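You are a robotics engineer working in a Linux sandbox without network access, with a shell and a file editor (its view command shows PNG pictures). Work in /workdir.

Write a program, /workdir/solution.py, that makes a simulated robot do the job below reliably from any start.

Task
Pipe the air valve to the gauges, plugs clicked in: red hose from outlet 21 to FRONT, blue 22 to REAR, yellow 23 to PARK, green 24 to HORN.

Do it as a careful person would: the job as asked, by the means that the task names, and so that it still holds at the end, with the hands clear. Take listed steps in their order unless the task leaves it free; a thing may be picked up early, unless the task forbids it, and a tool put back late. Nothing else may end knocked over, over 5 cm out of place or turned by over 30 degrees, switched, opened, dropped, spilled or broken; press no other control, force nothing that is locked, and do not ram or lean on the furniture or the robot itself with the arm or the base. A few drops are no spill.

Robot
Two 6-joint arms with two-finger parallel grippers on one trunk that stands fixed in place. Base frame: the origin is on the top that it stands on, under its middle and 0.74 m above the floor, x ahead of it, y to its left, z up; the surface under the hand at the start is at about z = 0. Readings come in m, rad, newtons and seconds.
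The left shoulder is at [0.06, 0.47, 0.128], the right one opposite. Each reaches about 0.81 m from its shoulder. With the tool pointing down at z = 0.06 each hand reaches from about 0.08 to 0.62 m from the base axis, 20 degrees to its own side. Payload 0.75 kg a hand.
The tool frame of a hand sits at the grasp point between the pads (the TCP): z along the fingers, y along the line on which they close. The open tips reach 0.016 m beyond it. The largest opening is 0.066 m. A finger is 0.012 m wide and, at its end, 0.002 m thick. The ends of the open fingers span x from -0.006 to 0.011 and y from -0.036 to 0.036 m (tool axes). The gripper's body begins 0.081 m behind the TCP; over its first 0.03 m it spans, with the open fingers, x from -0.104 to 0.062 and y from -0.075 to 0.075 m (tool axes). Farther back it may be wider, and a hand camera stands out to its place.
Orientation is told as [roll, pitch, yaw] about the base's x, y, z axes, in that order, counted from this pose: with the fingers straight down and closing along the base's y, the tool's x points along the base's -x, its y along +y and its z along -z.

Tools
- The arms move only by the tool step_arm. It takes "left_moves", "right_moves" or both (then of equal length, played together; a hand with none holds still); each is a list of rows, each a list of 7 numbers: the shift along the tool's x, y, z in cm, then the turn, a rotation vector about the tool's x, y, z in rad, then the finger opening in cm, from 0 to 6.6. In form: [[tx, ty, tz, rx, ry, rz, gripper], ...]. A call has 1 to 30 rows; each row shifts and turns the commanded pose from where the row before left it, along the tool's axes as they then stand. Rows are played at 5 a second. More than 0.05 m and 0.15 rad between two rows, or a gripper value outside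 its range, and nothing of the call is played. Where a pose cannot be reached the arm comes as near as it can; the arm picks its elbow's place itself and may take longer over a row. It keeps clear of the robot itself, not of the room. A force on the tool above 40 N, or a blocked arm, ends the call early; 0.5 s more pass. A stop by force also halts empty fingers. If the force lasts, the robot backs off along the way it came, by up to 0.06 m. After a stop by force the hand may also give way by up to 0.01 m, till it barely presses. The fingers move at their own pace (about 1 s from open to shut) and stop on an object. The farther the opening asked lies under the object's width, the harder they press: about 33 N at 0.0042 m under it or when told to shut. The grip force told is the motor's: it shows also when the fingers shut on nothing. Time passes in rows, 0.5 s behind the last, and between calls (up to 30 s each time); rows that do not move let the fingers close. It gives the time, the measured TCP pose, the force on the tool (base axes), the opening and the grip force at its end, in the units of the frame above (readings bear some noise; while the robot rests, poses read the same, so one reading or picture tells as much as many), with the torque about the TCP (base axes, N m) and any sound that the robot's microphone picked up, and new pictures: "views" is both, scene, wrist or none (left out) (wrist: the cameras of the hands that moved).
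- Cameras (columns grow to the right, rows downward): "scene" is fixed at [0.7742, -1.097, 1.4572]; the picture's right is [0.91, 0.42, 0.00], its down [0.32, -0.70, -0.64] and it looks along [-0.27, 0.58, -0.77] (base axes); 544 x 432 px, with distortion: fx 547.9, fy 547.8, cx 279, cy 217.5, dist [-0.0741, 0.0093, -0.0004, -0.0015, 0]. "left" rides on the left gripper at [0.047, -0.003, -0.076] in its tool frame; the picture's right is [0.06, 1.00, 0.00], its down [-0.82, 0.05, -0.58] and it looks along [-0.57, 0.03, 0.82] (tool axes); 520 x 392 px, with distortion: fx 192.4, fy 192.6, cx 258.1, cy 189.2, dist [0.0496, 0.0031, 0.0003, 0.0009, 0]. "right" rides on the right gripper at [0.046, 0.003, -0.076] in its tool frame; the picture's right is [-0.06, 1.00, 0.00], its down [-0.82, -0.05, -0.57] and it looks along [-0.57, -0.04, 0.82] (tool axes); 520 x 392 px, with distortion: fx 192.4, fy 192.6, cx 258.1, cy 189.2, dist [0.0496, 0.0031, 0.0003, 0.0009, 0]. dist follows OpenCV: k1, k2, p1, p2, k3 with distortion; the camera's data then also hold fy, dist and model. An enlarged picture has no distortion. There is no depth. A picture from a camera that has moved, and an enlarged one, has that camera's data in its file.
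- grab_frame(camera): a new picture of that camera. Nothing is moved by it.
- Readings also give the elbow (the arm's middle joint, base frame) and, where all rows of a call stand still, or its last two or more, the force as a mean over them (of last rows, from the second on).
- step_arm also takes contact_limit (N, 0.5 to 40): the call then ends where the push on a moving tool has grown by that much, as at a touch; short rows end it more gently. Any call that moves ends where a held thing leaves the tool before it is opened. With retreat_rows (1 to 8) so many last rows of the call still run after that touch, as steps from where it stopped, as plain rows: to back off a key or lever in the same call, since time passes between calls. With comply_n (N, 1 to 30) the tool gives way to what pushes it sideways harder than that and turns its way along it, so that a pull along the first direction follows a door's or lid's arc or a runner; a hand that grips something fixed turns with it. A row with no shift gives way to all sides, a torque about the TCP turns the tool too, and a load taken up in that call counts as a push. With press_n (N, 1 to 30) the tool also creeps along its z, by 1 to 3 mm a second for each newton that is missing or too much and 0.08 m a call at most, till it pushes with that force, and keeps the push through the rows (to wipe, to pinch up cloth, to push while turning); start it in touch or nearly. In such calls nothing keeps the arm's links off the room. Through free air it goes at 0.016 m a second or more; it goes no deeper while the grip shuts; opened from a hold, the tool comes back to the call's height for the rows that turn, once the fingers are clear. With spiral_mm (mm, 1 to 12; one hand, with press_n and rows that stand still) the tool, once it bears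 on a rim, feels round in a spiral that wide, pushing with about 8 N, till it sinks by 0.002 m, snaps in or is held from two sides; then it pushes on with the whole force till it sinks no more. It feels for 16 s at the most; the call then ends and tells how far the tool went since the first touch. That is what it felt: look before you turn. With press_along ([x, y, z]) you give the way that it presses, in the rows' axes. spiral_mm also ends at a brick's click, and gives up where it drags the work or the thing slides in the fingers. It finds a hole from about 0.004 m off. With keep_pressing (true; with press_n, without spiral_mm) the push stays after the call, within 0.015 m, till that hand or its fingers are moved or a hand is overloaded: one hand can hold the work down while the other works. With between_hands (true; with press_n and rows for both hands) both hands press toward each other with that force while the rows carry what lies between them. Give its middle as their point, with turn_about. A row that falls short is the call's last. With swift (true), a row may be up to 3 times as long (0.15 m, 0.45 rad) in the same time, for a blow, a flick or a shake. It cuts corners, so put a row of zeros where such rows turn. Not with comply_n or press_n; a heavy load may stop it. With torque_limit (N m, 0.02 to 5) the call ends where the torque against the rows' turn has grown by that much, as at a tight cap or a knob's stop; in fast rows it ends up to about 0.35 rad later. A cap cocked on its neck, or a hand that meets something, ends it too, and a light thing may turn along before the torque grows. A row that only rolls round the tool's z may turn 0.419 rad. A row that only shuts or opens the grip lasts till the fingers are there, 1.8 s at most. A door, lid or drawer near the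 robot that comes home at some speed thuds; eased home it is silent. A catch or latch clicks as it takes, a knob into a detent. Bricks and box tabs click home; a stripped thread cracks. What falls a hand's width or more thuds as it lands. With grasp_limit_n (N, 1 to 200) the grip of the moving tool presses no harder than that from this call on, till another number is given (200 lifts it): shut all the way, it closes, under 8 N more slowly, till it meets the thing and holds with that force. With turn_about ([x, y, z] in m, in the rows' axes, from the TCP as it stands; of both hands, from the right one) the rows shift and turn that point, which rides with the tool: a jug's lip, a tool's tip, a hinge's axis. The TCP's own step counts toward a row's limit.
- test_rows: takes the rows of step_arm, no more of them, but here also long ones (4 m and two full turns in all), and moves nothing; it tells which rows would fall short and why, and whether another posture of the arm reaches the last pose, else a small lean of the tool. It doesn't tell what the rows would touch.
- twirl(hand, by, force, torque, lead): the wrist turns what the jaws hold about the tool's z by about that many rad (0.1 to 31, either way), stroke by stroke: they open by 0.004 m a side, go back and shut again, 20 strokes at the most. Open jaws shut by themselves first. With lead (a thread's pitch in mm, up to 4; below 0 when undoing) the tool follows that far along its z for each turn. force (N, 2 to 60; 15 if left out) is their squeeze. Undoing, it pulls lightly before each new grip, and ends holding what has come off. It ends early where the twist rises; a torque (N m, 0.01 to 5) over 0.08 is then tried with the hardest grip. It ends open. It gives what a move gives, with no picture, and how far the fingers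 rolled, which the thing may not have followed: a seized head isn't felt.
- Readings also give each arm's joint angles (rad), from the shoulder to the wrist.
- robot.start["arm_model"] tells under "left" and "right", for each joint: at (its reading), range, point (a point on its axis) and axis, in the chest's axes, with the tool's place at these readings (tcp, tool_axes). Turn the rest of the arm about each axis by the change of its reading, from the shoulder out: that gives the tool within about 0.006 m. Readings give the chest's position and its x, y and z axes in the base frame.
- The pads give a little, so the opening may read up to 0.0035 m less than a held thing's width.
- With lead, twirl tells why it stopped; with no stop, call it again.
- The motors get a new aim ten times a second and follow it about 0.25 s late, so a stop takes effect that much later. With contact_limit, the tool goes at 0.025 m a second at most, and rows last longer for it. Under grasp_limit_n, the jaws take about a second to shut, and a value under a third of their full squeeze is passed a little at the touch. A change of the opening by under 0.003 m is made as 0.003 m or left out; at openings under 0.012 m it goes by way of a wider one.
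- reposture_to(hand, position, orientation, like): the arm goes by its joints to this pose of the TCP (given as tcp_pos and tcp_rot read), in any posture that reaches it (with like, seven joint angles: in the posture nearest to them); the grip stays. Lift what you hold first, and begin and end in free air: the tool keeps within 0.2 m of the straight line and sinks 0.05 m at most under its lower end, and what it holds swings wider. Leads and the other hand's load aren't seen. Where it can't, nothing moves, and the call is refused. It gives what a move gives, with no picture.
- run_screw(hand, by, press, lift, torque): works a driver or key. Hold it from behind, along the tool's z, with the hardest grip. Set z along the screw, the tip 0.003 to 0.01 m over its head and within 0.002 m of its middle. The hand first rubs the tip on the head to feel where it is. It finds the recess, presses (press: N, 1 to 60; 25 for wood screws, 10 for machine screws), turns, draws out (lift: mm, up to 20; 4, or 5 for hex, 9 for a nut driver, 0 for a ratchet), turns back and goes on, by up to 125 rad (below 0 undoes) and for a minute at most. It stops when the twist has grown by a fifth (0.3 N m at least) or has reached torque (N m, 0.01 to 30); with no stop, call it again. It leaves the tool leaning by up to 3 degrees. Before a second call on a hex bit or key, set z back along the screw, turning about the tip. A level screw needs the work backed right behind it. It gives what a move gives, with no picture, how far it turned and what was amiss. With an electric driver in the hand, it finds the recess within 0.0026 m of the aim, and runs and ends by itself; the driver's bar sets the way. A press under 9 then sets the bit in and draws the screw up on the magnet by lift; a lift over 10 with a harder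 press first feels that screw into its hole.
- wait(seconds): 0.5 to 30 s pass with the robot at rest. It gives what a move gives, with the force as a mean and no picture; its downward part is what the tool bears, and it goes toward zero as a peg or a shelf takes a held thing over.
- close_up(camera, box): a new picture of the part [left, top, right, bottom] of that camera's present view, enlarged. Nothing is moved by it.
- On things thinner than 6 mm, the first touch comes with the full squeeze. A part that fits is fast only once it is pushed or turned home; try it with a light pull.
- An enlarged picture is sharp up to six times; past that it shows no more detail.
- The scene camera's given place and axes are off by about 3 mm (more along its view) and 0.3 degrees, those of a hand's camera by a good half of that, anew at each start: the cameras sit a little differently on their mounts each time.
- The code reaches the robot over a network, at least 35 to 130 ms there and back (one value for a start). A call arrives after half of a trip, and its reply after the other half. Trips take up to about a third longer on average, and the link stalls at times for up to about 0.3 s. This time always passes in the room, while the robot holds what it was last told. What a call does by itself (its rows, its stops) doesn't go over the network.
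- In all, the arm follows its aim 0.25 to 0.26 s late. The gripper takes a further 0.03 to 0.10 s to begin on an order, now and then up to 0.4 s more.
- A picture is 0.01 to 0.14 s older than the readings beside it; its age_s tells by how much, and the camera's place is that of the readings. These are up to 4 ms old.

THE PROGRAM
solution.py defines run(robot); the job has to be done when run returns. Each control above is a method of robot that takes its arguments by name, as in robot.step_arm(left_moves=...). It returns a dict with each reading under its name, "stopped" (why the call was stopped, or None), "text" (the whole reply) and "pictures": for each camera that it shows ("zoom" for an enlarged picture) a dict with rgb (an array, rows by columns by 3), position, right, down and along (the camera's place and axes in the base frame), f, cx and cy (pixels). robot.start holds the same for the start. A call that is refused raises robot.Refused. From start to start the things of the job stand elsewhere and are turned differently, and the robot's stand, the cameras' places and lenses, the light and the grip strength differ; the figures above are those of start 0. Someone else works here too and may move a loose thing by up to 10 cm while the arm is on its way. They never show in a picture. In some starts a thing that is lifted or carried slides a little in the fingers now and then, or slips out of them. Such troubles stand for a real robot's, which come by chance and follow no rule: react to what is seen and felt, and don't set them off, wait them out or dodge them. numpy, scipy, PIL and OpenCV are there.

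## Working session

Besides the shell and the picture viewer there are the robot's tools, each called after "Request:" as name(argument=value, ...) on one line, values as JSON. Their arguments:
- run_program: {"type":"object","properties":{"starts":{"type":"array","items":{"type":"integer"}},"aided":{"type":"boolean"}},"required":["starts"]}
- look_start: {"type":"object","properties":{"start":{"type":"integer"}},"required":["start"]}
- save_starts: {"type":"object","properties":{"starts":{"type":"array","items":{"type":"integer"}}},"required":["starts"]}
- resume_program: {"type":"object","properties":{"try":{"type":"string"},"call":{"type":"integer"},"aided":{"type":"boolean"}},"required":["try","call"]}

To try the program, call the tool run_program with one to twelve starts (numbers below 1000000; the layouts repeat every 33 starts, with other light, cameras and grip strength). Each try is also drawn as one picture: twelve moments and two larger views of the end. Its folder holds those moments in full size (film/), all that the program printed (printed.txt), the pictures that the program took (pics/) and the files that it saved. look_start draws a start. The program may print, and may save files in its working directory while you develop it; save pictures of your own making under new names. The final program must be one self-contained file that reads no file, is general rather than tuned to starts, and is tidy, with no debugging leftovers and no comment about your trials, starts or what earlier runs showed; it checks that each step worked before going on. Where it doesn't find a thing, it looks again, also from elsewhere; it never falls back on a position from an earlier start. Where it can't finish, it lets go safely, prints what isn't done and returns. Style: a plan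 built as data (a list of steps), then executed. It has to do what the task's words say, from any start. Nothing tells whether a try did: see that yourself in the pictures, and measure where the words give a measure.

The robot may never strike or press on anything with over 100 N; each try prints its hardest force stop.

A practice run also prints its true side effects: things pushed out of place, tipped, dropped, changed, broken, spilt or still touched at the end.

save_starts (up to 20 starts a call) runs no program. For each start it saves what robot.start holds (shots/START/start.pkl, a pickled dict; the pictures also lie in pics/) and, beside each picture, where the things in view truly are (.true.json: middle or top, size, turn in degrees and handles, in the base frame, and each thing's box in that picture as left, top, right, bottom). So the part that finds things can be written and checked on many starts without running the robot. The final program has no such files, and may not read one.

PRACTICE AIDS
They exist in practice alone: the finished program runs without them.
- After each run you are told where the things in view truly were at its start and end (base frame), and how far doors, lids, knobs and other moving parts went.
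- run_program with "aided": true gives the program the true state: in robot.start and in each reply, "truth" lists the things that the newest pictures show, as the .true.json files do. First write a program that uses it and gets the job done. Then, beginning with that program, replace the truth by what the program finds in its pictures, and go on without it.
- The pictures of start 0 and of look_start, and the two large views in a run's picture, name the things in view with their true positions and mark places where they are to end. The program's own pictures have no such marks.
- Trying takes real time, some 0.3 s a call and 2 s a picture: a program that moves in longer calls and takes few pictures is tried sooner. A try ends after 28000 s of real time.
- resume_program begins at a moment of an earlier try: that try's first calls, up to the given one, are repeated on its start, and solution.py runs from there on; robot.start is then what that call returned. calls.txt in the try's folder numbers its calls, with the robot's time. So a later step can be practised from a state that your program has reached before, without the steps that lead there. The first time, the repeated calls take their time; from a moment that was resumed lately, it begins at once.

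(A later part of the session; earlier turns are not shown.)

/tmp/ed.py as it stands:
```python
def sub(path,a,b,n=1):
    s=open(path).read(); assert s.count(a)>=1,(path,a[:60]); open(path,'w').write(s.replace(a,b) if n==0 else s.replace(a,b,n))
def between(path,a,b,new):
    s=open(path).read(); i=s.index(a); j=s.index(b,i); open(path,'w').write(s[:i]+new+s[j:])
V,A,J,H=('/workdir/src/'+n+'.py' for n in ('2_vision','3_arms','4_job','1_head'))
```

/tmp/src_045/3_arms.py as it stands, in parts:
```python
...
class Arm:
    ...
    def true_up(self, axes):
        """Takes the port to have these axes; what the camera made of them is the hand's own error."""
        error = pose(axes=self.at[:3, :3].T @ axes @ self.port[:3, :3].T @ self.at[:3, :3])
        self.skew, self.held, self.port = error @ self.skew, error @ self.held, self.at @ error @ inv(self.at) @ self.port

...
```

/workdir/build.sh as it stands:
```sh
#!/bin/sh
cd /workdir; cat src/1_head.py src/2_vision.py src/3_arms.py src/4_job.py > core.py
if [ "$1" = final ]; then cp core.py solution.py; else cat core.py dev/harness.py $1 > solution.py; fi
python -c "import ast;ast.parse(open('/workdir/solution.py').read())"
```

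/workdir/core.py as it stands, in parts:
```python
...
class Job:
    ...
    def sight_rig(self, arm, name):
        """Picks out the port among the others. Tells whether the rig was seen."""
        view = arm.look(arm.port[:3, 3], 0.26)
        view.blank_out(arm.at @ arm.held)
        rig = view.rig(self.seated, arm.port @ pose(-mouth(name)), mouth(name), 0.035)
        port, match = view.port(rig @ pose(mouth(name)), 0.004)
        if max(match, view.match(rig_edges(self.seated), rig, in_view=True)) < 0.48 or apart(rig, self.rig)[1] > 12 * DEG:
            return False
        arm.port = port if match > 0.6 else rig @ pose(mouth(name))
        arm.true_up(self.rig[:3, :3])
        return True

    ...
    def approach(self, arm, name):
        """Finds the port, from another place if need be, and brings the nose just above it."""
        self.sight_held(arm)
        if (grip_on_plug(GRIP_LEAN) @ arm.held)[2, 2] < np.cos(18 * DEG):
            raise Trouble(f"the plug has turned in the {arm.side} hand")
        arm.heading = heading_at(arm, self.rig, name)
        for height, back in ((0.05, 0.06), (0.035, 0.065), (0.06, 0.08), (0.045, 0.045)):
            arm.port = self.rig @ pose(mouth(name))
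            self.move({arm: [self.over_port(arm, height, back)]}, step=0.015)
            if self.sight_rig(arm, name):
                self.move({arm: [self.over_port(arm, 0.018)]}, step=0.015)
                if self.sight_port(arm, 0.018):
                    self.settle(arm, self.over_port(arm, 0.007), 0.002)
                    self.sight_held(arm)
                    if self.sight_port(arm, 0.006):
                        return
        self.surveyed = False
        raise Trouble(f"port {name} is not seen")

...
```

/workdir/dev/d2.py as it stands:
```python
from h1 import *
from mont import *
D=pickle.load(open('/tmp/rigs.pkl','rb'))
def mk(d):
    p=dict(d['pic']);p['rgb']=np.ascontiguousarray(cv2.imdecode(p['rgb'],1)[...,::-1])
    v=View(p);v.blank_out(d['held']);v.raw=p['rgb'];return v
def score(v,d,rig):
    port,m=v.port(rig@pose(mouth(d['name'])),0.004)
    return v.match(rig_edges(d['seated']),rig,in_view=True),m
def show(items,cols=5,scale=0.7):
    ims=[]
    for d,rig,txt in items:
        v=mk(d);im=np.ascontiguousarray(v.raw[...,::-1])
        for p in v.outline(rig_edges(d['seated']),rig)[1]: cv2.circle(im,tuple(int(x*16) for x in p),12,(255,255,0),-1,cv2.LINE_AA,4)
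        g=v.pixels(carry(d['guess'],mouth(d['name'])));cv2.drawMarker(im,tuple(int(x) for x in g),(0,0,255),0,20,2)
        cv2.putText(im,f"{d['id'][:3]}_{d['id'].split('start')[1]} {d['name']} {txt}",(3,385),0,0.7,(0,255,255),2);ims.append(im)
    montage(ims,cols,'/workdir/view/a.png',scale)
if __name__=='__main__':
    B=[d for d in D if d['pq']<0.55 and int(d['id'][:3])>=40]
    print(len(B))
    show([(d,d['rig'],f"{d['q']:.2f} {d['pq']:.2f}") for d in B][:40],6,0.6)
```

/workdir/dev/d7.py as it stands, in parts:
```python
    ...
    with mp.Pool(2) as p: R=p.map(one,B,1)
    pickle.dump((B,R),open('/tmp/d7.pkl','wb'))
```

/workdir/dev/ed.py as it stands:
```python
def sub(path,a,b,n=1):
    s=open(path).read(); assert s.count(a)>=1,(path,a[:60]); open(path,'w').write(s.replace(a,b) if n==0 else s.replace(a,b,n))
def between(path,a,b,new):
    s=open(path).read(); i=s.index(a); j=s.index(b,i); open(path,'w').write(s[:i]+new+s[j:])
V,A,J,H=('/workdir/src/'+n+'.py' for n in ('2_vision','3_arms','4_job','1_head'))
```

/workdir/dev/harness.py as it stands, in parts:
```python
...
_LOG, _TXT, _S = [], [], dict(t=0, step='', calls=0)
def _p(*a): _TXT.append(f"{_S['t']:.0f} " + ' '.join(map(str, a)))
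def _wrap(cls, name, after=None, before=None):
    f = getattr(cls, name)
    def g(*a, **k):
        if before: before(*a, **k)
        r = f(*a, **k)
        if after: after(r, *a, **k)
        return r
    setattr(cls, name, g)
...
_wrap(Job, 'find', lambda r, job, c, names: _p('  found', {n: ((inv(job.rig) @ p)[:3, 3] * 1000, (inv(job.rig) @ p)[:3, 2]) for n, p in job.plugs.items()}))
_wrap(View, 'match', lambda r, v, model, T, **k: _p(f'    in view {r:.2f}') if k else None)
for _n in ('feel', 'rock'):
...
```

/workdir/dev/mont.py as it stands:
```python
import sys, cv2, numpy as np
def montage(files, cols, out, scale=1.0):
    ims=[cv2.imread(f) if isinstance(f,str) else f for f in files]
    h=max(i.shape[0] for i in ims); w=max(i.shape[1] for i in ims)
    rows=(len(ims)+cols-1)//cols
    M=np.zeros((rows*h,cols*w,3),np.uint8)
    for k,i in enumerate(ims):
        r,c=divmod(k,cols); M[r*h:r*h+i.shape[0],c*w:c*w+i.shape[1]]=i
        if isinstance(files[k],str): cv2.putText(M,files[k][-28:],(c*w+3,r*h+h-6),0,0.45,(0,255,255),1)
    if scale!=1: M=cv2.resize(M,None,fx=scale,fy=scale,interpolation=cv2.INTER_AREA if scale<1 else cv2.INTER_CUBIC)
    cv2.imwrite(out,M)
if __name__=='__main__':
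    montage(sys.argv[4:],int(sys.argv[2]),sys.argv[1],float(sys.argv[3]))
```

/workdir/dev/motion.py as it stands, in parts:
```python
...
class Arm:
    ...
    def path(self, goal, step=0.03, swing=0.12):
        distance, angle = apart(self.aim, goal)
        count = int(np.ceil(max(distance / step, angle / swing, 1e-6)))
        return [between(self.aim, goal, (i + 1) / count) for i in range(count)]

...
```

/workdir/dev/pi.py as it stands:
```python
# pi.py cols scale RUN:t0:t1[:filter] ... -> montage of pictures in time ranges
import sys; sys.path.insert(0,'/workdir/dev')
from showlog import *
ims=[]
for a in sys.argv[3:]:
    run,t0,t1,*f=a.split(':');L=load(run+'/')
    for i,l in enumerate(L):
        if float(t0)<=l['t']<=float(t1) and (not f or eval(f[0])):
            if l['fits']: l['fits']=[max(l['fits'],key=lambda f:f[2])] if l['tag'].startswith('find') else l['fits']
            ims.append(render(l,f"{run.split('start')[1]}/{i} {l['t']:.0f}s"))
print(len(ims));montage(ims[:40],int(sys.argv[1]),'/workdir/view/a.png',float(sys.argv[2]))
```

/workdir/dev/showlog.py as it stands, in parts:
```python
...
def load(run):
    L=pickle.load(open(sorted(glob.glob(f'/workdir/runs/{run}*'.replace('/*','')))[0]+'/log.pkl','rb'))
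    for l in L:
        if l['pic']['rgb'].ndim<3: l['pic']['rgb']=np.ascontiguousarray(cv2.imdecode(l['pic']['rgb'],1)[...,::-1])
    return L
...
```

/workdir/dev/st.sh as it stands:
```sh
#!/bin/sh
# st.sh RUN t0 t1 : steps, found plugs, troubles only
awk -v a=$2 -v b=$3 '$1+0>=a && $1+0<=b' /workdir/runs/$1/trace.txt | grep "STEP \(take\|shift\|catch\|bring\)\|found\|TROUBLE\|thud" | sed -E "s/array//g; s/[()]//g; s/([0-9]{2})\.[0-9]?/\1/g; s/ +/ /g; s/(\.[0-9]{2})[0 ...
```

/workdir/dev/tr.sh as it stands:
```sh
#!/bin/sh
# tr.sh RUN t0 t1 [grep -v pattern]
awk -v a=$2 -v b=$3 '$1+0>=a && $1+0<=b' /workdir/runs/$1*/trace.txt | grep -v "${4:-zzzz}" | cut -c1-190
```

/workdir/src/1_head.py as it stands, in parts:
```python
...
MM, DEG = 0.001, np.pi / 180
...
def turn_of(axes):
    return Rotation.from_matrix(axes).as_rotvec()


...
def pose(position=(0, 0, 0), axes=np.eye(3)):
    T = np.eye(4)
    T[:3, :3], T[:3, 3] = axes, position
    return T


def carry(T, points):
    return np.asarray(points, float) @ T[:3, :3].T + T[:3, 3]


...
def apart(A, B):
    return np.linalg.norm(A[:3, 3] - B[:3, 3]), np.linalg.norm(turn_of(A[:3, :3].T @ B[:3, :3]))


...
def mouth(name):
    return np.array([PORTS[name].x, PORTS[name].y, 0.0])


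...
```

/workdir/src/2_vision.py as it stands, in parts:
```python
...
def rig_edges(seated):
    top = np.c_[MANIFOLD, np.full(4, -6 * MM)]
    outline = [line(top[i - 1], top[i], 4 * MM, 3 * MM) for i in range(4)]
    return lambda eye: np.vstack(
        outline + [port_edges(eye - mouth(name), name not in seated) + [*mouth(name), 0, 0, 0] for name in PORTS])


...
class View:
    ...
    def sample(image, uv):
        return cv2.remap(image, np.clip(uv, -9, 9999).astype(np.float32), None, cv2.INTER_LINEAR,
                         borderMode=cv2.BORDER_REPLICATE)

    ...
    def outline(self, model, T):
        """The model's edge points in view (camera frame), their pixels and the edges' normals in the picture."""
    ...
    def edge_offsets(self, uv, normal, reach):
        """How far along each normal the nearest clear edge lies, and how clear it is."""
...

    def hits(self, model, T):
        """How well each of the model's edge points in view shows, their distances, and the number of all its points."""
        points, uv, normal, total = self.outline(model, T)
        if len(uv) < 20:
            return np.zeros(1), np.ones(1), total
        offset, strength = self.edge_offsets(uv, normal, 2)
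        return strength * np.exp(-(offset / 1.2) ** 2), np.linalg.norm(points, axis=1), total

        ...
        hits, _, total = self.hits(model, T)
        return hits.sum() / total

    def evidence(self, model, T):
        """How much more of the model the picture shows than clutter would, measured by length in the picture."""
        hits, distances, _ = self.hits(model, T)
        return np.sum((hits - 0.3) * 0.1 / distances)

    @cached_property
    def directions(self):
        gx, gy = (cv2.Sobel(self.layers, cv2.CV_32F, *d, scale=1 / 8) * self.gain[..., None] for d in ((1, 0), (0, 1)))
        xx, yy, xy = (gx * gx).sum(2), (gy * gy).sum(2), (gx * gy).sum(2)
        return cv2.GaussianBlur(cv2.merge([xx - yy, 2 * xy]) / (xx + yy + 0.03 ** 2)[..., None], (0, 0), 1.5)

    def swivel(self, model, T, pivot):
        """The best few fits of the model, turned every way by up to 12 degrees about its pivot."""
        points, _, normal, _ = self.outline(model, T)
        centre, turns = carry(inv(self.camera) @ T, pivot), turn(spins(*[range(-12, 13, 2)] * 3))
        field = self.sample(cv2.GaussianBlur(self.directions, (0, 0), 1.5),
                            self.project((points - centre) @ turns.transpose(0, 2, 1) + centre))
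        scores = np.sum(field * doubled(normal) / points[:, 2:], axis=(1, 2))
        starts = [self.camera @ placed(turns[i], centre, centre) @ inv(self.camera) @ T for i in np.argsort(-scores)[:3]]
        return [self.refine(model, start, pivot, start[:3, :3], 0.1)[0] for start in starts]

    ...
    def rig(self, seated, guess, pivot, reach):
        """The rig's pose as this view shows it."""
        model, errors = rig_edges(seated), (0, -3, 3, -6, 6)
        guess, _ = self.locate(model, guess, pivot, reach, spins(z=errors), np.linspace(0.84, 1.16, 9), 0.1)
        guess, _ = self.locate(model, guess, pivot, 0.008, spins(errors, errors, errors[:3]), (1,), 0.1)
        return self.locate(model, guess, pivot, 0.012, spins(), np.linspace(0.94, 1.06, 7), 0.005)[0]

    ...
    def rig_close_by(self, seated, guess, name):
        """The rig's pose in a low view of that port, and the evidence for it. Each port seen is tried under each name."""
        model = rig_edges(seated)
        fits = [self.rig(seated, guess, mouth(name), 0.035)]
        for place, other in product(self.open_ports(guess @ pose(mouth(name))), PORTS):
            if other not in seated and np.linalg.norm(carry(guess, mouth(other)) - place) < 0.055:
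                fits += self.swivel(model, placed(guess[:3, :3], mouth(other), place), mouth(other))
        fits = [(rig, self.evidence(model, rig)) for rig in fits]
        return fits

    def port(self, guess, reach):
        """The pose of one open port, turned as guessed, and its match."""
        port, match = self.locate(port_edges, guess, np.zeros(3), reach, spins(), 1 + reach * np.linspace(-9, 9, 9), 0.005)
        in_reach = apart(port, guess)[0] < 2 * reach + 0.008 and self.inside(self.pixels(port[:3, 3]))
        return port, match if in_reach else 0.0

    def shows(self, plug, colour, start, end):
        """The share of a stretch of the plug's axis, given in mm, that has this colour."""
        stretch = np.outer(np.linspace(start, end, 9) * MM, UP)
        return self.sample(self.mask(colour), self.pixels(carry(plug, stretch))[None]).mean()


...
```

View /workdir/view/a.png

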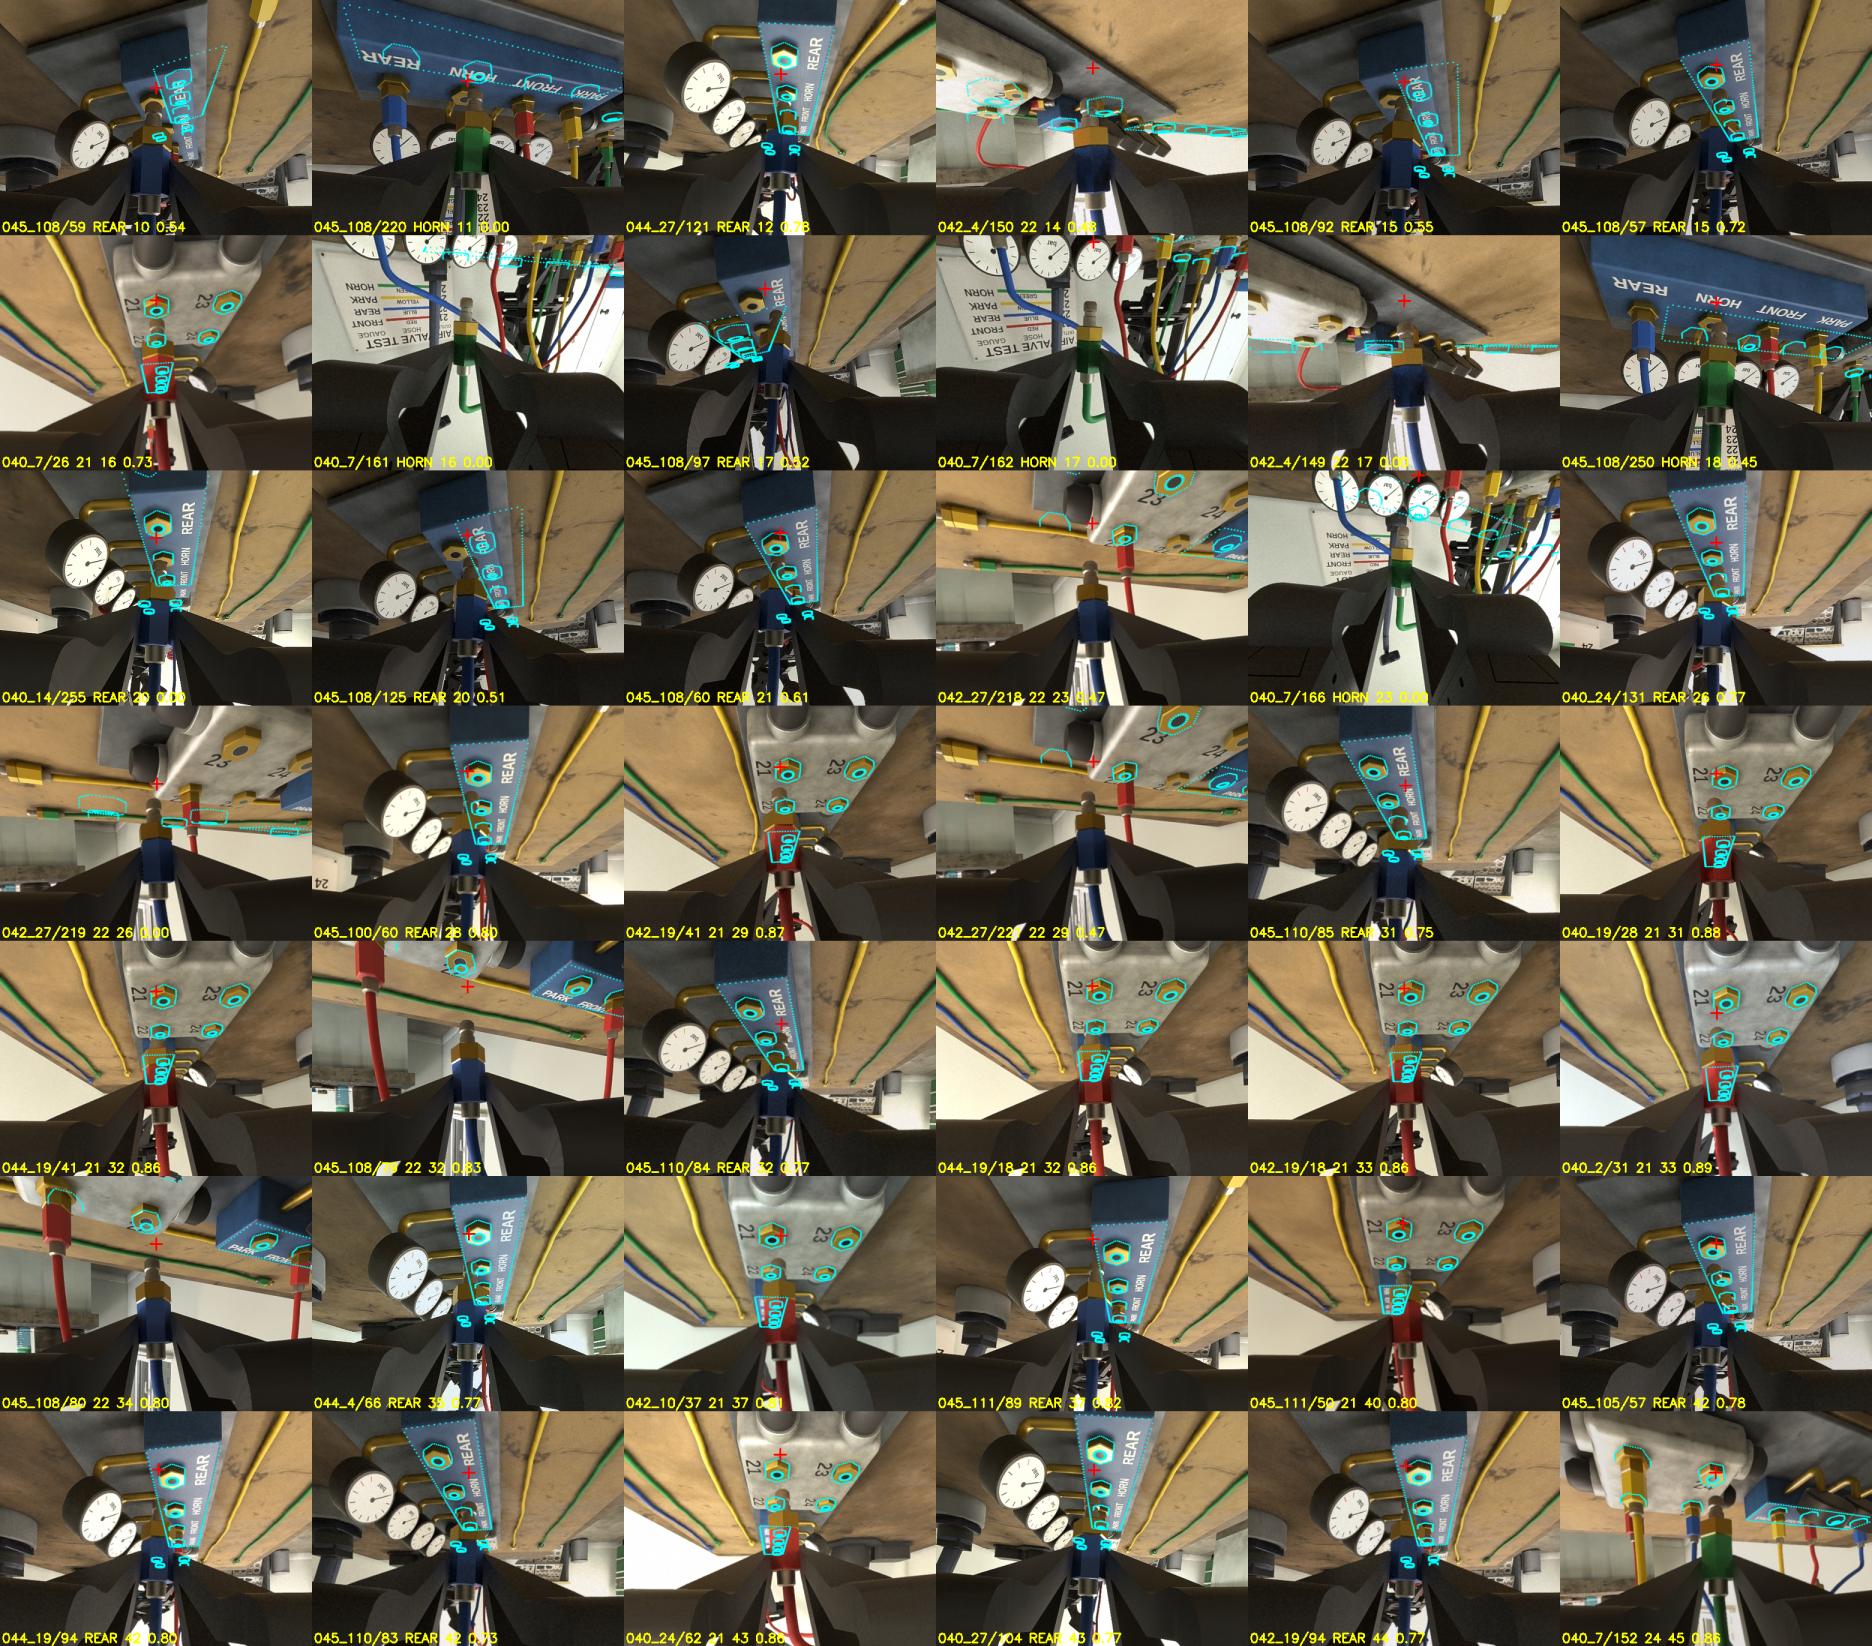

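```bash
cd /workdir/dev && cat > d9.py <<'EOF'
from d2 import *
import os
B,R=pickle.load(open('/tmp/d7.pkl','rb'))
if not os.path.exists('/tmp/d9.pkl'):
    for d,H in zip(B,R):
        v=mk(d);m=rig_edges(d['seated'])
        for h in H:
            pts,uv,nr,tot=v.outline(m,h['T'])
            if len(uv)<20: h['x']=None;continue
            off,st=v.edge_offsets(uv,nr,2)
            h['x']=(st*np.exp(-(off/1.2)**2),np.linalg.norm(pts,axis=1),v.sample(v.gain,uv[None])[0]>0)
            h['pm']=v.port(h['T']@pose(mouth(d['name'])),0.004)[1] if h['off']<0.045 else 0
    pickle.dump((B,R),open('/tmp/d9.pkl','wb'))
B,R=pickle.load(open('/tmp/d9.pkl','rb'))
def ev(h,p,base):
    if h['x'] is None: return -99
    a,z,g=h['x'];return np.sum((a-base)*g*(0.12/z)**p)
if __name__=='__main__':
  for p,base in ((1,0.3),(1,0.4),(2,0.3),(2,0.4),(1.5,0.35)):
    good=[];bad=[];mar=[]
    for d,H in zip(B,R):
        H=sorted(H,key=lambda h:-ev(h,p,base));b=H[0]
        far=[h for h in H if np.linalg.norm(carry(h['T'],mouth(d['name']))-carry(b['T'],mouth(d['name'])))>0.02]
        (good if b['pm']>0.58 and b['off']<0.04 else bad).append((round(ev(b,p,base)),d['id'][:3]+'_'+d['id'].split('start')[1],round(b['off']*1000),round(b['rot'])))
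        if far and b['pm']>0.58: mar.append(ev(far[0],p,base)/ev(b,p,base))
    print(p,base,len(good),'lowest good',sorted(good)[:5],'\n   highest other',sorted(bad)[::-1][:8],'\n   margin',np.sort(mar)[-5:])
EOF
python d9.py
```

```text
1 0.3 157 lowest good [(39, '045_108/79', 16, 8), (41, '045_108/80', 18, 8), (50, '045_108/91', 17, 10), (54, '040_7/152', 6, 3), (54, '045_108/190', 24, 4)] 
   highest other [(76, '040_7/164', 33, 7), (72, '045_108/222', 13, 11), (63, '044_27/112', 7, 1), (43, '045_108/97', 53, 16), (39, '042_27/219', 36, 17), (35, '042_27/221', 32, 4), (34, '042_4/149', 46, 19), (30, '045_108/92', 23, 8)] 
   margin [0.82 0.85 0.87 0.89 0.89]
1 0.4 157 lowest good [(23, '045_108/79', 16, 8), (23, '045_108/80', 18, 8), (32, '040_7/152', 6, 3), (33, '040_7/130', 7, 3), (34, '040_7/213', 17, 5)] 
   highest other [(61, '040_7/164', 33, 7), (49, '045_108/222', 13, 11), (45, '044_27/112', 7, 1), (15, '045_108/97', 17, 12), (14, '040_7/162', 18, 11), (11, '042_27/221', 32, 4), (7, '045_108/92', 23, 8), (6, '042_27/218', 31, 4)] 
   margin [0.74 0.81 0.81 0.82 0.83]
2 0.3 157 lowest good [(20, '045_108/79', 16, 8), (22, '045_108/80', 18, 8), (31, '045_108/190', 24, 4), (31, '045_108/91', 17, 10), (31, '045_110/149', 28, 5)] 
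   highest other [(47, '045_108/222', 13, 11), (34, '044_27/112', 7, 1), (32, '040_7/164', 33, 7), (29, '045_108/97', 53, 16), (27, '042_27/221', 32, 4), (27, '042_27/219', 36, 17), (21, '042_27/218', 31, 4), (18, '042_4/149', 46, 19)] 
   margin [0.86 0.91 0.92 0.92 0.94]
2 0.4 157 lowest good [(12, '045_108/79', 16, 8), (12, '045_108/80', 18, 8), (21, '045_108/190', 24, 4), (21, '045_110/149', 28, 5), (23, '040_7/213', 17, 5)] 
   highest other [(33, '045_108/222', 13, 11), (25, '040_7/164', 33, 7), (24, '044_27/112', 7, 1), (12, '042_27/221', 32, 4), (8, '045_108/97', 53, 16), (7, '042_27/218', 31, 4), (5, '045_108/92', 23, 8), (4, '040_7/162', 18, 11)] 
   margin [0.84 0.85 0.88 0.88 0.9 ]
1.5 0.35 157 lowest good [(22, '045_108/79', 16, 8), (23, '045_108/80', 18, 8), (34, '045_108/190', 24, 4), (34, '045_110/149', 28, 5), (35, '045_108/91', 17, 10)] 
   highest other [(49, '045_108/222', 13, 11), (44, '040_7/164', 33, 7), (39, '044_27/112', 7, 1), (22, '045_108/97', 53, 16), (21, '042_27/221', 32, 4), (16, '042_27/219', 36, 17), (15, '042_27/218', 31, 4), (13, '045_108/92', 23, 8)] 
   margin [0.82 0.83 0.87 0.88 0.89]
```

```bash
cd /workdir/dev && python - <<'EOF'
from ed import *
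between(V,'    def hits(self, model, T):','    @cached_property','''    def hits(self, uv, normal):
        offset, strength = self.edge_offsets(uv, normal, 2)
        return strength * np.exp(-(offset / 1.2) ** 2)

    def match(self, model, T):
        """The share of the model's edges that the picture shows."""
        _, uv, normal, total = self.outline(model, T)
        return self.hits(uv, normal).sum() / total if len(uv) >= 20 else 0.0

    def evidence(self, model, T):
        """How much more of the model the picture shows than clutter would, by length in the picture."""
        points, uv, normal, _ = self.outline(model, T)
        if len(uv) < 20:
            return 0.0
        weight = (self.sample(self.gain, uv[None])[0] > 0) * 0.12 / np.linalg.norm(points, axis=1)
        return weight @ (self.hits(uv, normal) - 0.4)

''')
sub(V,'''        fits = [(rig, self.evidence(model, rig)) for rig in fits]
        return fits
''','''        return max(((rig, self.evidence(model, rig)) for rig in fits), key=lambda fit: fit[1])
''')
sub(V,'''        points, _, normal, _ = self.outline(model, T)
        centre,''','''        points, _, normal, _ = self.outline(model, T)
        if len(points) < 20:
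            return []
        centre,''')
between(J,'        rig = view.rig(self.seated, arm.port @ pose(-mouth(name))','        arm.true_up(self.rig[:3, :3])','''        rig, evidence = view.rig_close_by(self.seated, arm.port @ pose(-mouth(name)), name)
        distance, angle = apart(rig @ pose(mouth(name)), arm.port)
        if evidence < 20 or distance > 0.045 or angle > 15 * DEG:
            return False
        port, match = view.port(rig @ pose(mouth(name)), 0.004)
        arm.port = port if match > 0.6 else rig @ pose(mouth(name))
''')
sub(J,'((0.05, 0.06), (0.035, 0.065), (0.06, 0.08), (0.045, 0.045))','((0.05, 0.06), (0.065, 0.05), (0.04, 0.075), (0.075, 0.075))')
sub('/workdir/dev/harness.py',"_wrap(View, 'match', lambda r, v, model, T, **k: _p(f'    in view {r:.2f}') if k else None)","""def _rc(r, v, seated, guess, name):
    T, e = r; _TXT[:] = [l for l in _TXT if f' pic {len(_LOG)-1} ' not in l]; _LOG[-1]['fits'] = [('rig', T, e, v.outline(rig_edges(seated), T)[1], guess, mouth(name), 0.035)]
    _p(f'    pic {len(_LOG)-1} rig evidence {e:.0f} d', (carry(T, mouth(name)) - carry(guess, mouth(name))) * 1000, 'rot', np.degrees(turn_of(T[:3, :3] @ guess[:3, :3].T)))
_wrap(View, 'rig_close_by', _rc)""")
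EOF
cd .. && ./build.sh && dev/st.sh 045_start102 330 1360; cat runs/045_start102/printed.txt | head -40; ls runs/045_start102 runs/045_start102/film
```

```text
363 found {'23': [ 103, -319, -38], [-0. , -1. , 0.1], 'PARK': [111 , 227, -34], [-0., 1., -0.]}
363 STEP take yellow 23
379 STEP take yellow PARK
398 STEP bring
403 !! stopped in row 21 left hand: the held thing left the tool; the commanded pose is now the measured one ['heard: thud']
403 TROUBLE the plug slipped out of the left hand
410 STEP catch right
515 STEP take yellow PARK
541 STEP bring
546 TROUBLE the plug slipped out of the left hand
552 !! ['heard: thud']
553 STEP catch right
909 found {'23': [279, -52, -65 ], [-0.1, 1. , -0.1]}
909 STEP take yellow 23 0.52
929 STEP shift right
1126 found {'23': [ 100, -209, -40], [-1. , -0.1, -0.1]}
1126 STEP take yellow 23 0.26
1143 STEP shift right
1274 found {'23': [ 84, -198, -44], [-1. , -0.3, -0. ], 'PARK': [181, 245, -28], [-0.1, 1. , 0.2]}
1274 STEP take yellow 23 0.26
1287 STEP shift right
1309 !! ['heard: thud']
1353 found {'PARK': [ 12, 179, -6.9], [-1., -0., 0.]}
1353 TROUBLE a yellow plug is out of reach
403s [bring ] the plug slipped out of the left hand
546s [bring ] the plug slipped out of the left hand
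1353s [find yellow ['23', 'PARK']] a yellow plug is out of reach
1423s [find yellow ['23', 'PARK']] no yellow plug is found
1509s [find yellow ['23', 'PARK']] no yellow plug is found
1583s [find yellow ['23', 'PARK']] no yellow plug is found
1668s [find yellow ['23', 'PARK']] a yellow plug is out of reach
1755s [find yellow ['23', 'PARK']] no yellow plug is found
1826s [find yellow ['23', 'PARK']] no yellow plug is found
1916s [find yellow ['23', 'PARK']] no yellow plug is found
1995s [find yellow ['23', 'PARK']] no yellow plug is found
2068s [find yellow ['23', 'PARK']] a yellow plug is out of reach
2155s [find yellow ['23', 'PARK']] no yellow plug is found
Not done: the yellow hose is not clicked into 23.
Not done: the yellow hose is not clicked into PARK.
Not done: the green hose is not clicked into 24.
Not done: the green hose is not clicked into HORN.
seated 4 real 3515
runs/045_start102:
calls.txt
film
film.png
log.pkl
pics
printed.txt
solution.py
state.pkl
trace.txt

runs/045_start102/film:
00_0s.png
01_65s.png
02_126s.png
03_187s.png
04_303s.png
05_477s.png
06_758s.png
07_1001s.png
08_1236s.png
09_1455s.png
10_1791s.png
11_2161s.png
```

```bash
cd /workdir && cat dev/s12.py; python dev/s12.py 0.6 045_start102:380:1360
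```

```text
# s12.py RUN t0 t1 [n] : scene shots (dropped/hung/laid)
import sys; sys.path.insert(0,'/workdir/dev')
from showlog import *
ims=[]
for a in sys.argv[2:]:
    run,t0,t1=a.split(':');L=load(run+'/')
    for i,l in enumerate(L):
        if l['cam']=='scene' and float(t0)<=l['t']<=float(t1):
            im=np.ascontiguousarray(l['pic']['rgb'][...,::-1]);cv2.putText(im,f"{run.split('start')[1]}/{i} {l['t']:.0f} {l['tag']}",(3,24),0,0.9,(255,0,255),2);ims.append(im)
print(len(ims));montage(ims[:24],6,'/workdir/view/a.png',float(sys.argv[1]))
0Traceback (most recent call last):
  File "/workdir/dev/s12.py", line 10, in <module>
    print(len(ims));montage(ims[:24],6,'/workdir/view/a.png',float(sys.argv[1]))
                    ~~~~~~~^^^^^^^^^^^^^^^^^^^^^^^^^^^^^^^^^^^^^^^^^^^^^^^^^^^^^
  File "/workdir/dev/mont.py", line 4, in montage
    h=max(i.shape[0] for i in ims); w=max(i.shape[1] for i in ims)
ValueError: max() iterable argument is empty
```

View /workdir/runs/045_start102/film.png

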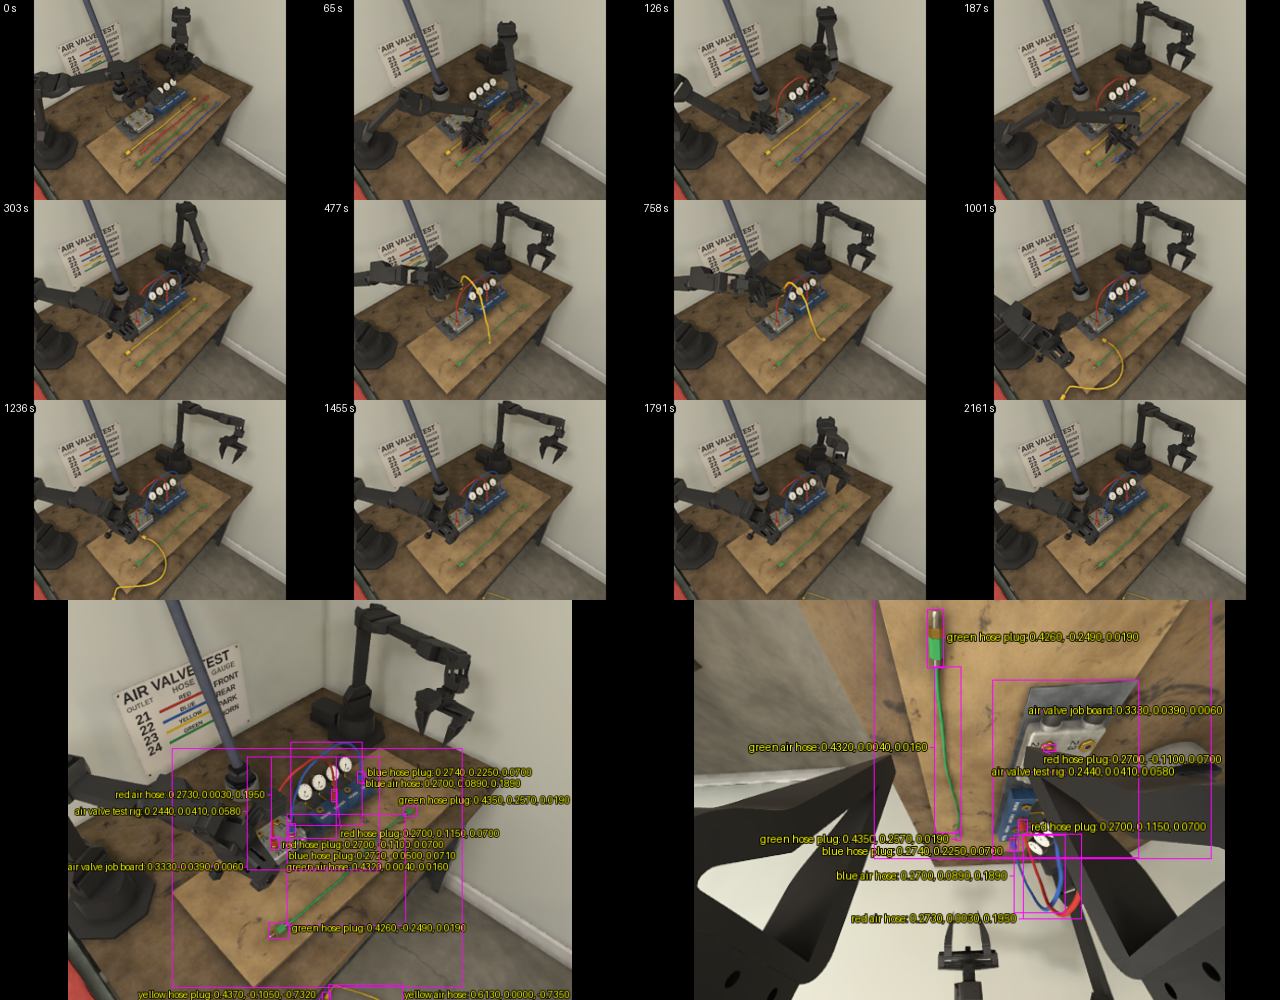

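```bash
cd /workdir && dev/tr.sh 045_start102 395 760 "pic " ; python dev/pi.py 6 0.6 "045_start102:400:760"
```

```text
398     moved right [ 0.6 -1.2 -2.8]
398     moved left [ 0.3  0.7 -4.4]
398 STEP bring  call 180
403   !! call 181 stopped in row 21 (left hand): the held thing left the tool; the commanded pose is now the measured one ['heard: thud']
403 TROUBLE the plug slipped out of the left hand
403 STEP retreat  call 181
407     moved right [-0.1 -2.8 -4. ]
407     moved left [ 0.9 -1.  -1.8]
410     moved left [-0.2 -0.2  0.2]
410 STEP catch right call 184
411     moved left [-3.7 -1.2  0.8]
426     moved right [ 3.2 -1.1 -4.9]
441     moved left [-0.8  0.9  5.9]
451     moved left [-0.8 -1.  -7.5]
464     moved right [ 3.2  0.3 -4. ]
479     moved left [0.2 0.1 5.2]
487     moved left [-2.  -2.  -7.6]
500     moved right [ 2.4 -0.3 -4.7]
515     moved left [0.4 1.1 6. ]
515 STEP take yellow PARK call 209
525     moved left [-2.9  1.   1.8]
527     moved left [-3.2  0.8  2.6]
531   settled [-0.8 -1.   0.8] 0.3
535   settled [-0.3  0.6 -1. ] 0.4
536   held [17.3 -1.7 19.4] 64.6 off [-1.7  2.1  2.2] w 0.0132
536   gripped left z 0.0527 F [-0.2  0.5  0.3]
541     moved right [1.4 0.2 5.2]
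541     moved left [ 1.  -0.3 -3.6]
541 STEP pick_up yellow ['23', 'PARK'] call 219
541 STEP bring  call 219
546 TROUBLE the plug slipped out of the left hand
546 STEP retreat  call 220
551     moved right [ 0.8 -3.  -1.8]
551     moved left [ 0.6  0.8 -2.5]
552   !! call 222  ['heard: thud']
553     moved left [-0.6  0.4 -0.1]
553 STEP catch right call 223
555     moved left [-1.7  3.  -1.6]
570     moved right [ 2.6  0.6 -2.5]
585     moved left [-0.7  2.6  3.1]
596     moved left [-1.  -0.3 -7.2]
608     moved right [ 2.   1.  -2.4]
624     moved left [0.8 1.1 5.5]
661     moved left [-0.7 -0.1 -7.7]
674     moved right [ 3.3  0.9 -1. ]
689     moved left [1.5 0.9 5.4]
732     moved left [-0.4 -1.7 -8.3]
745     moved right [ 3.2  0.5 -0.4]
760     moved left [0.4 1.4 4.9]
24
```

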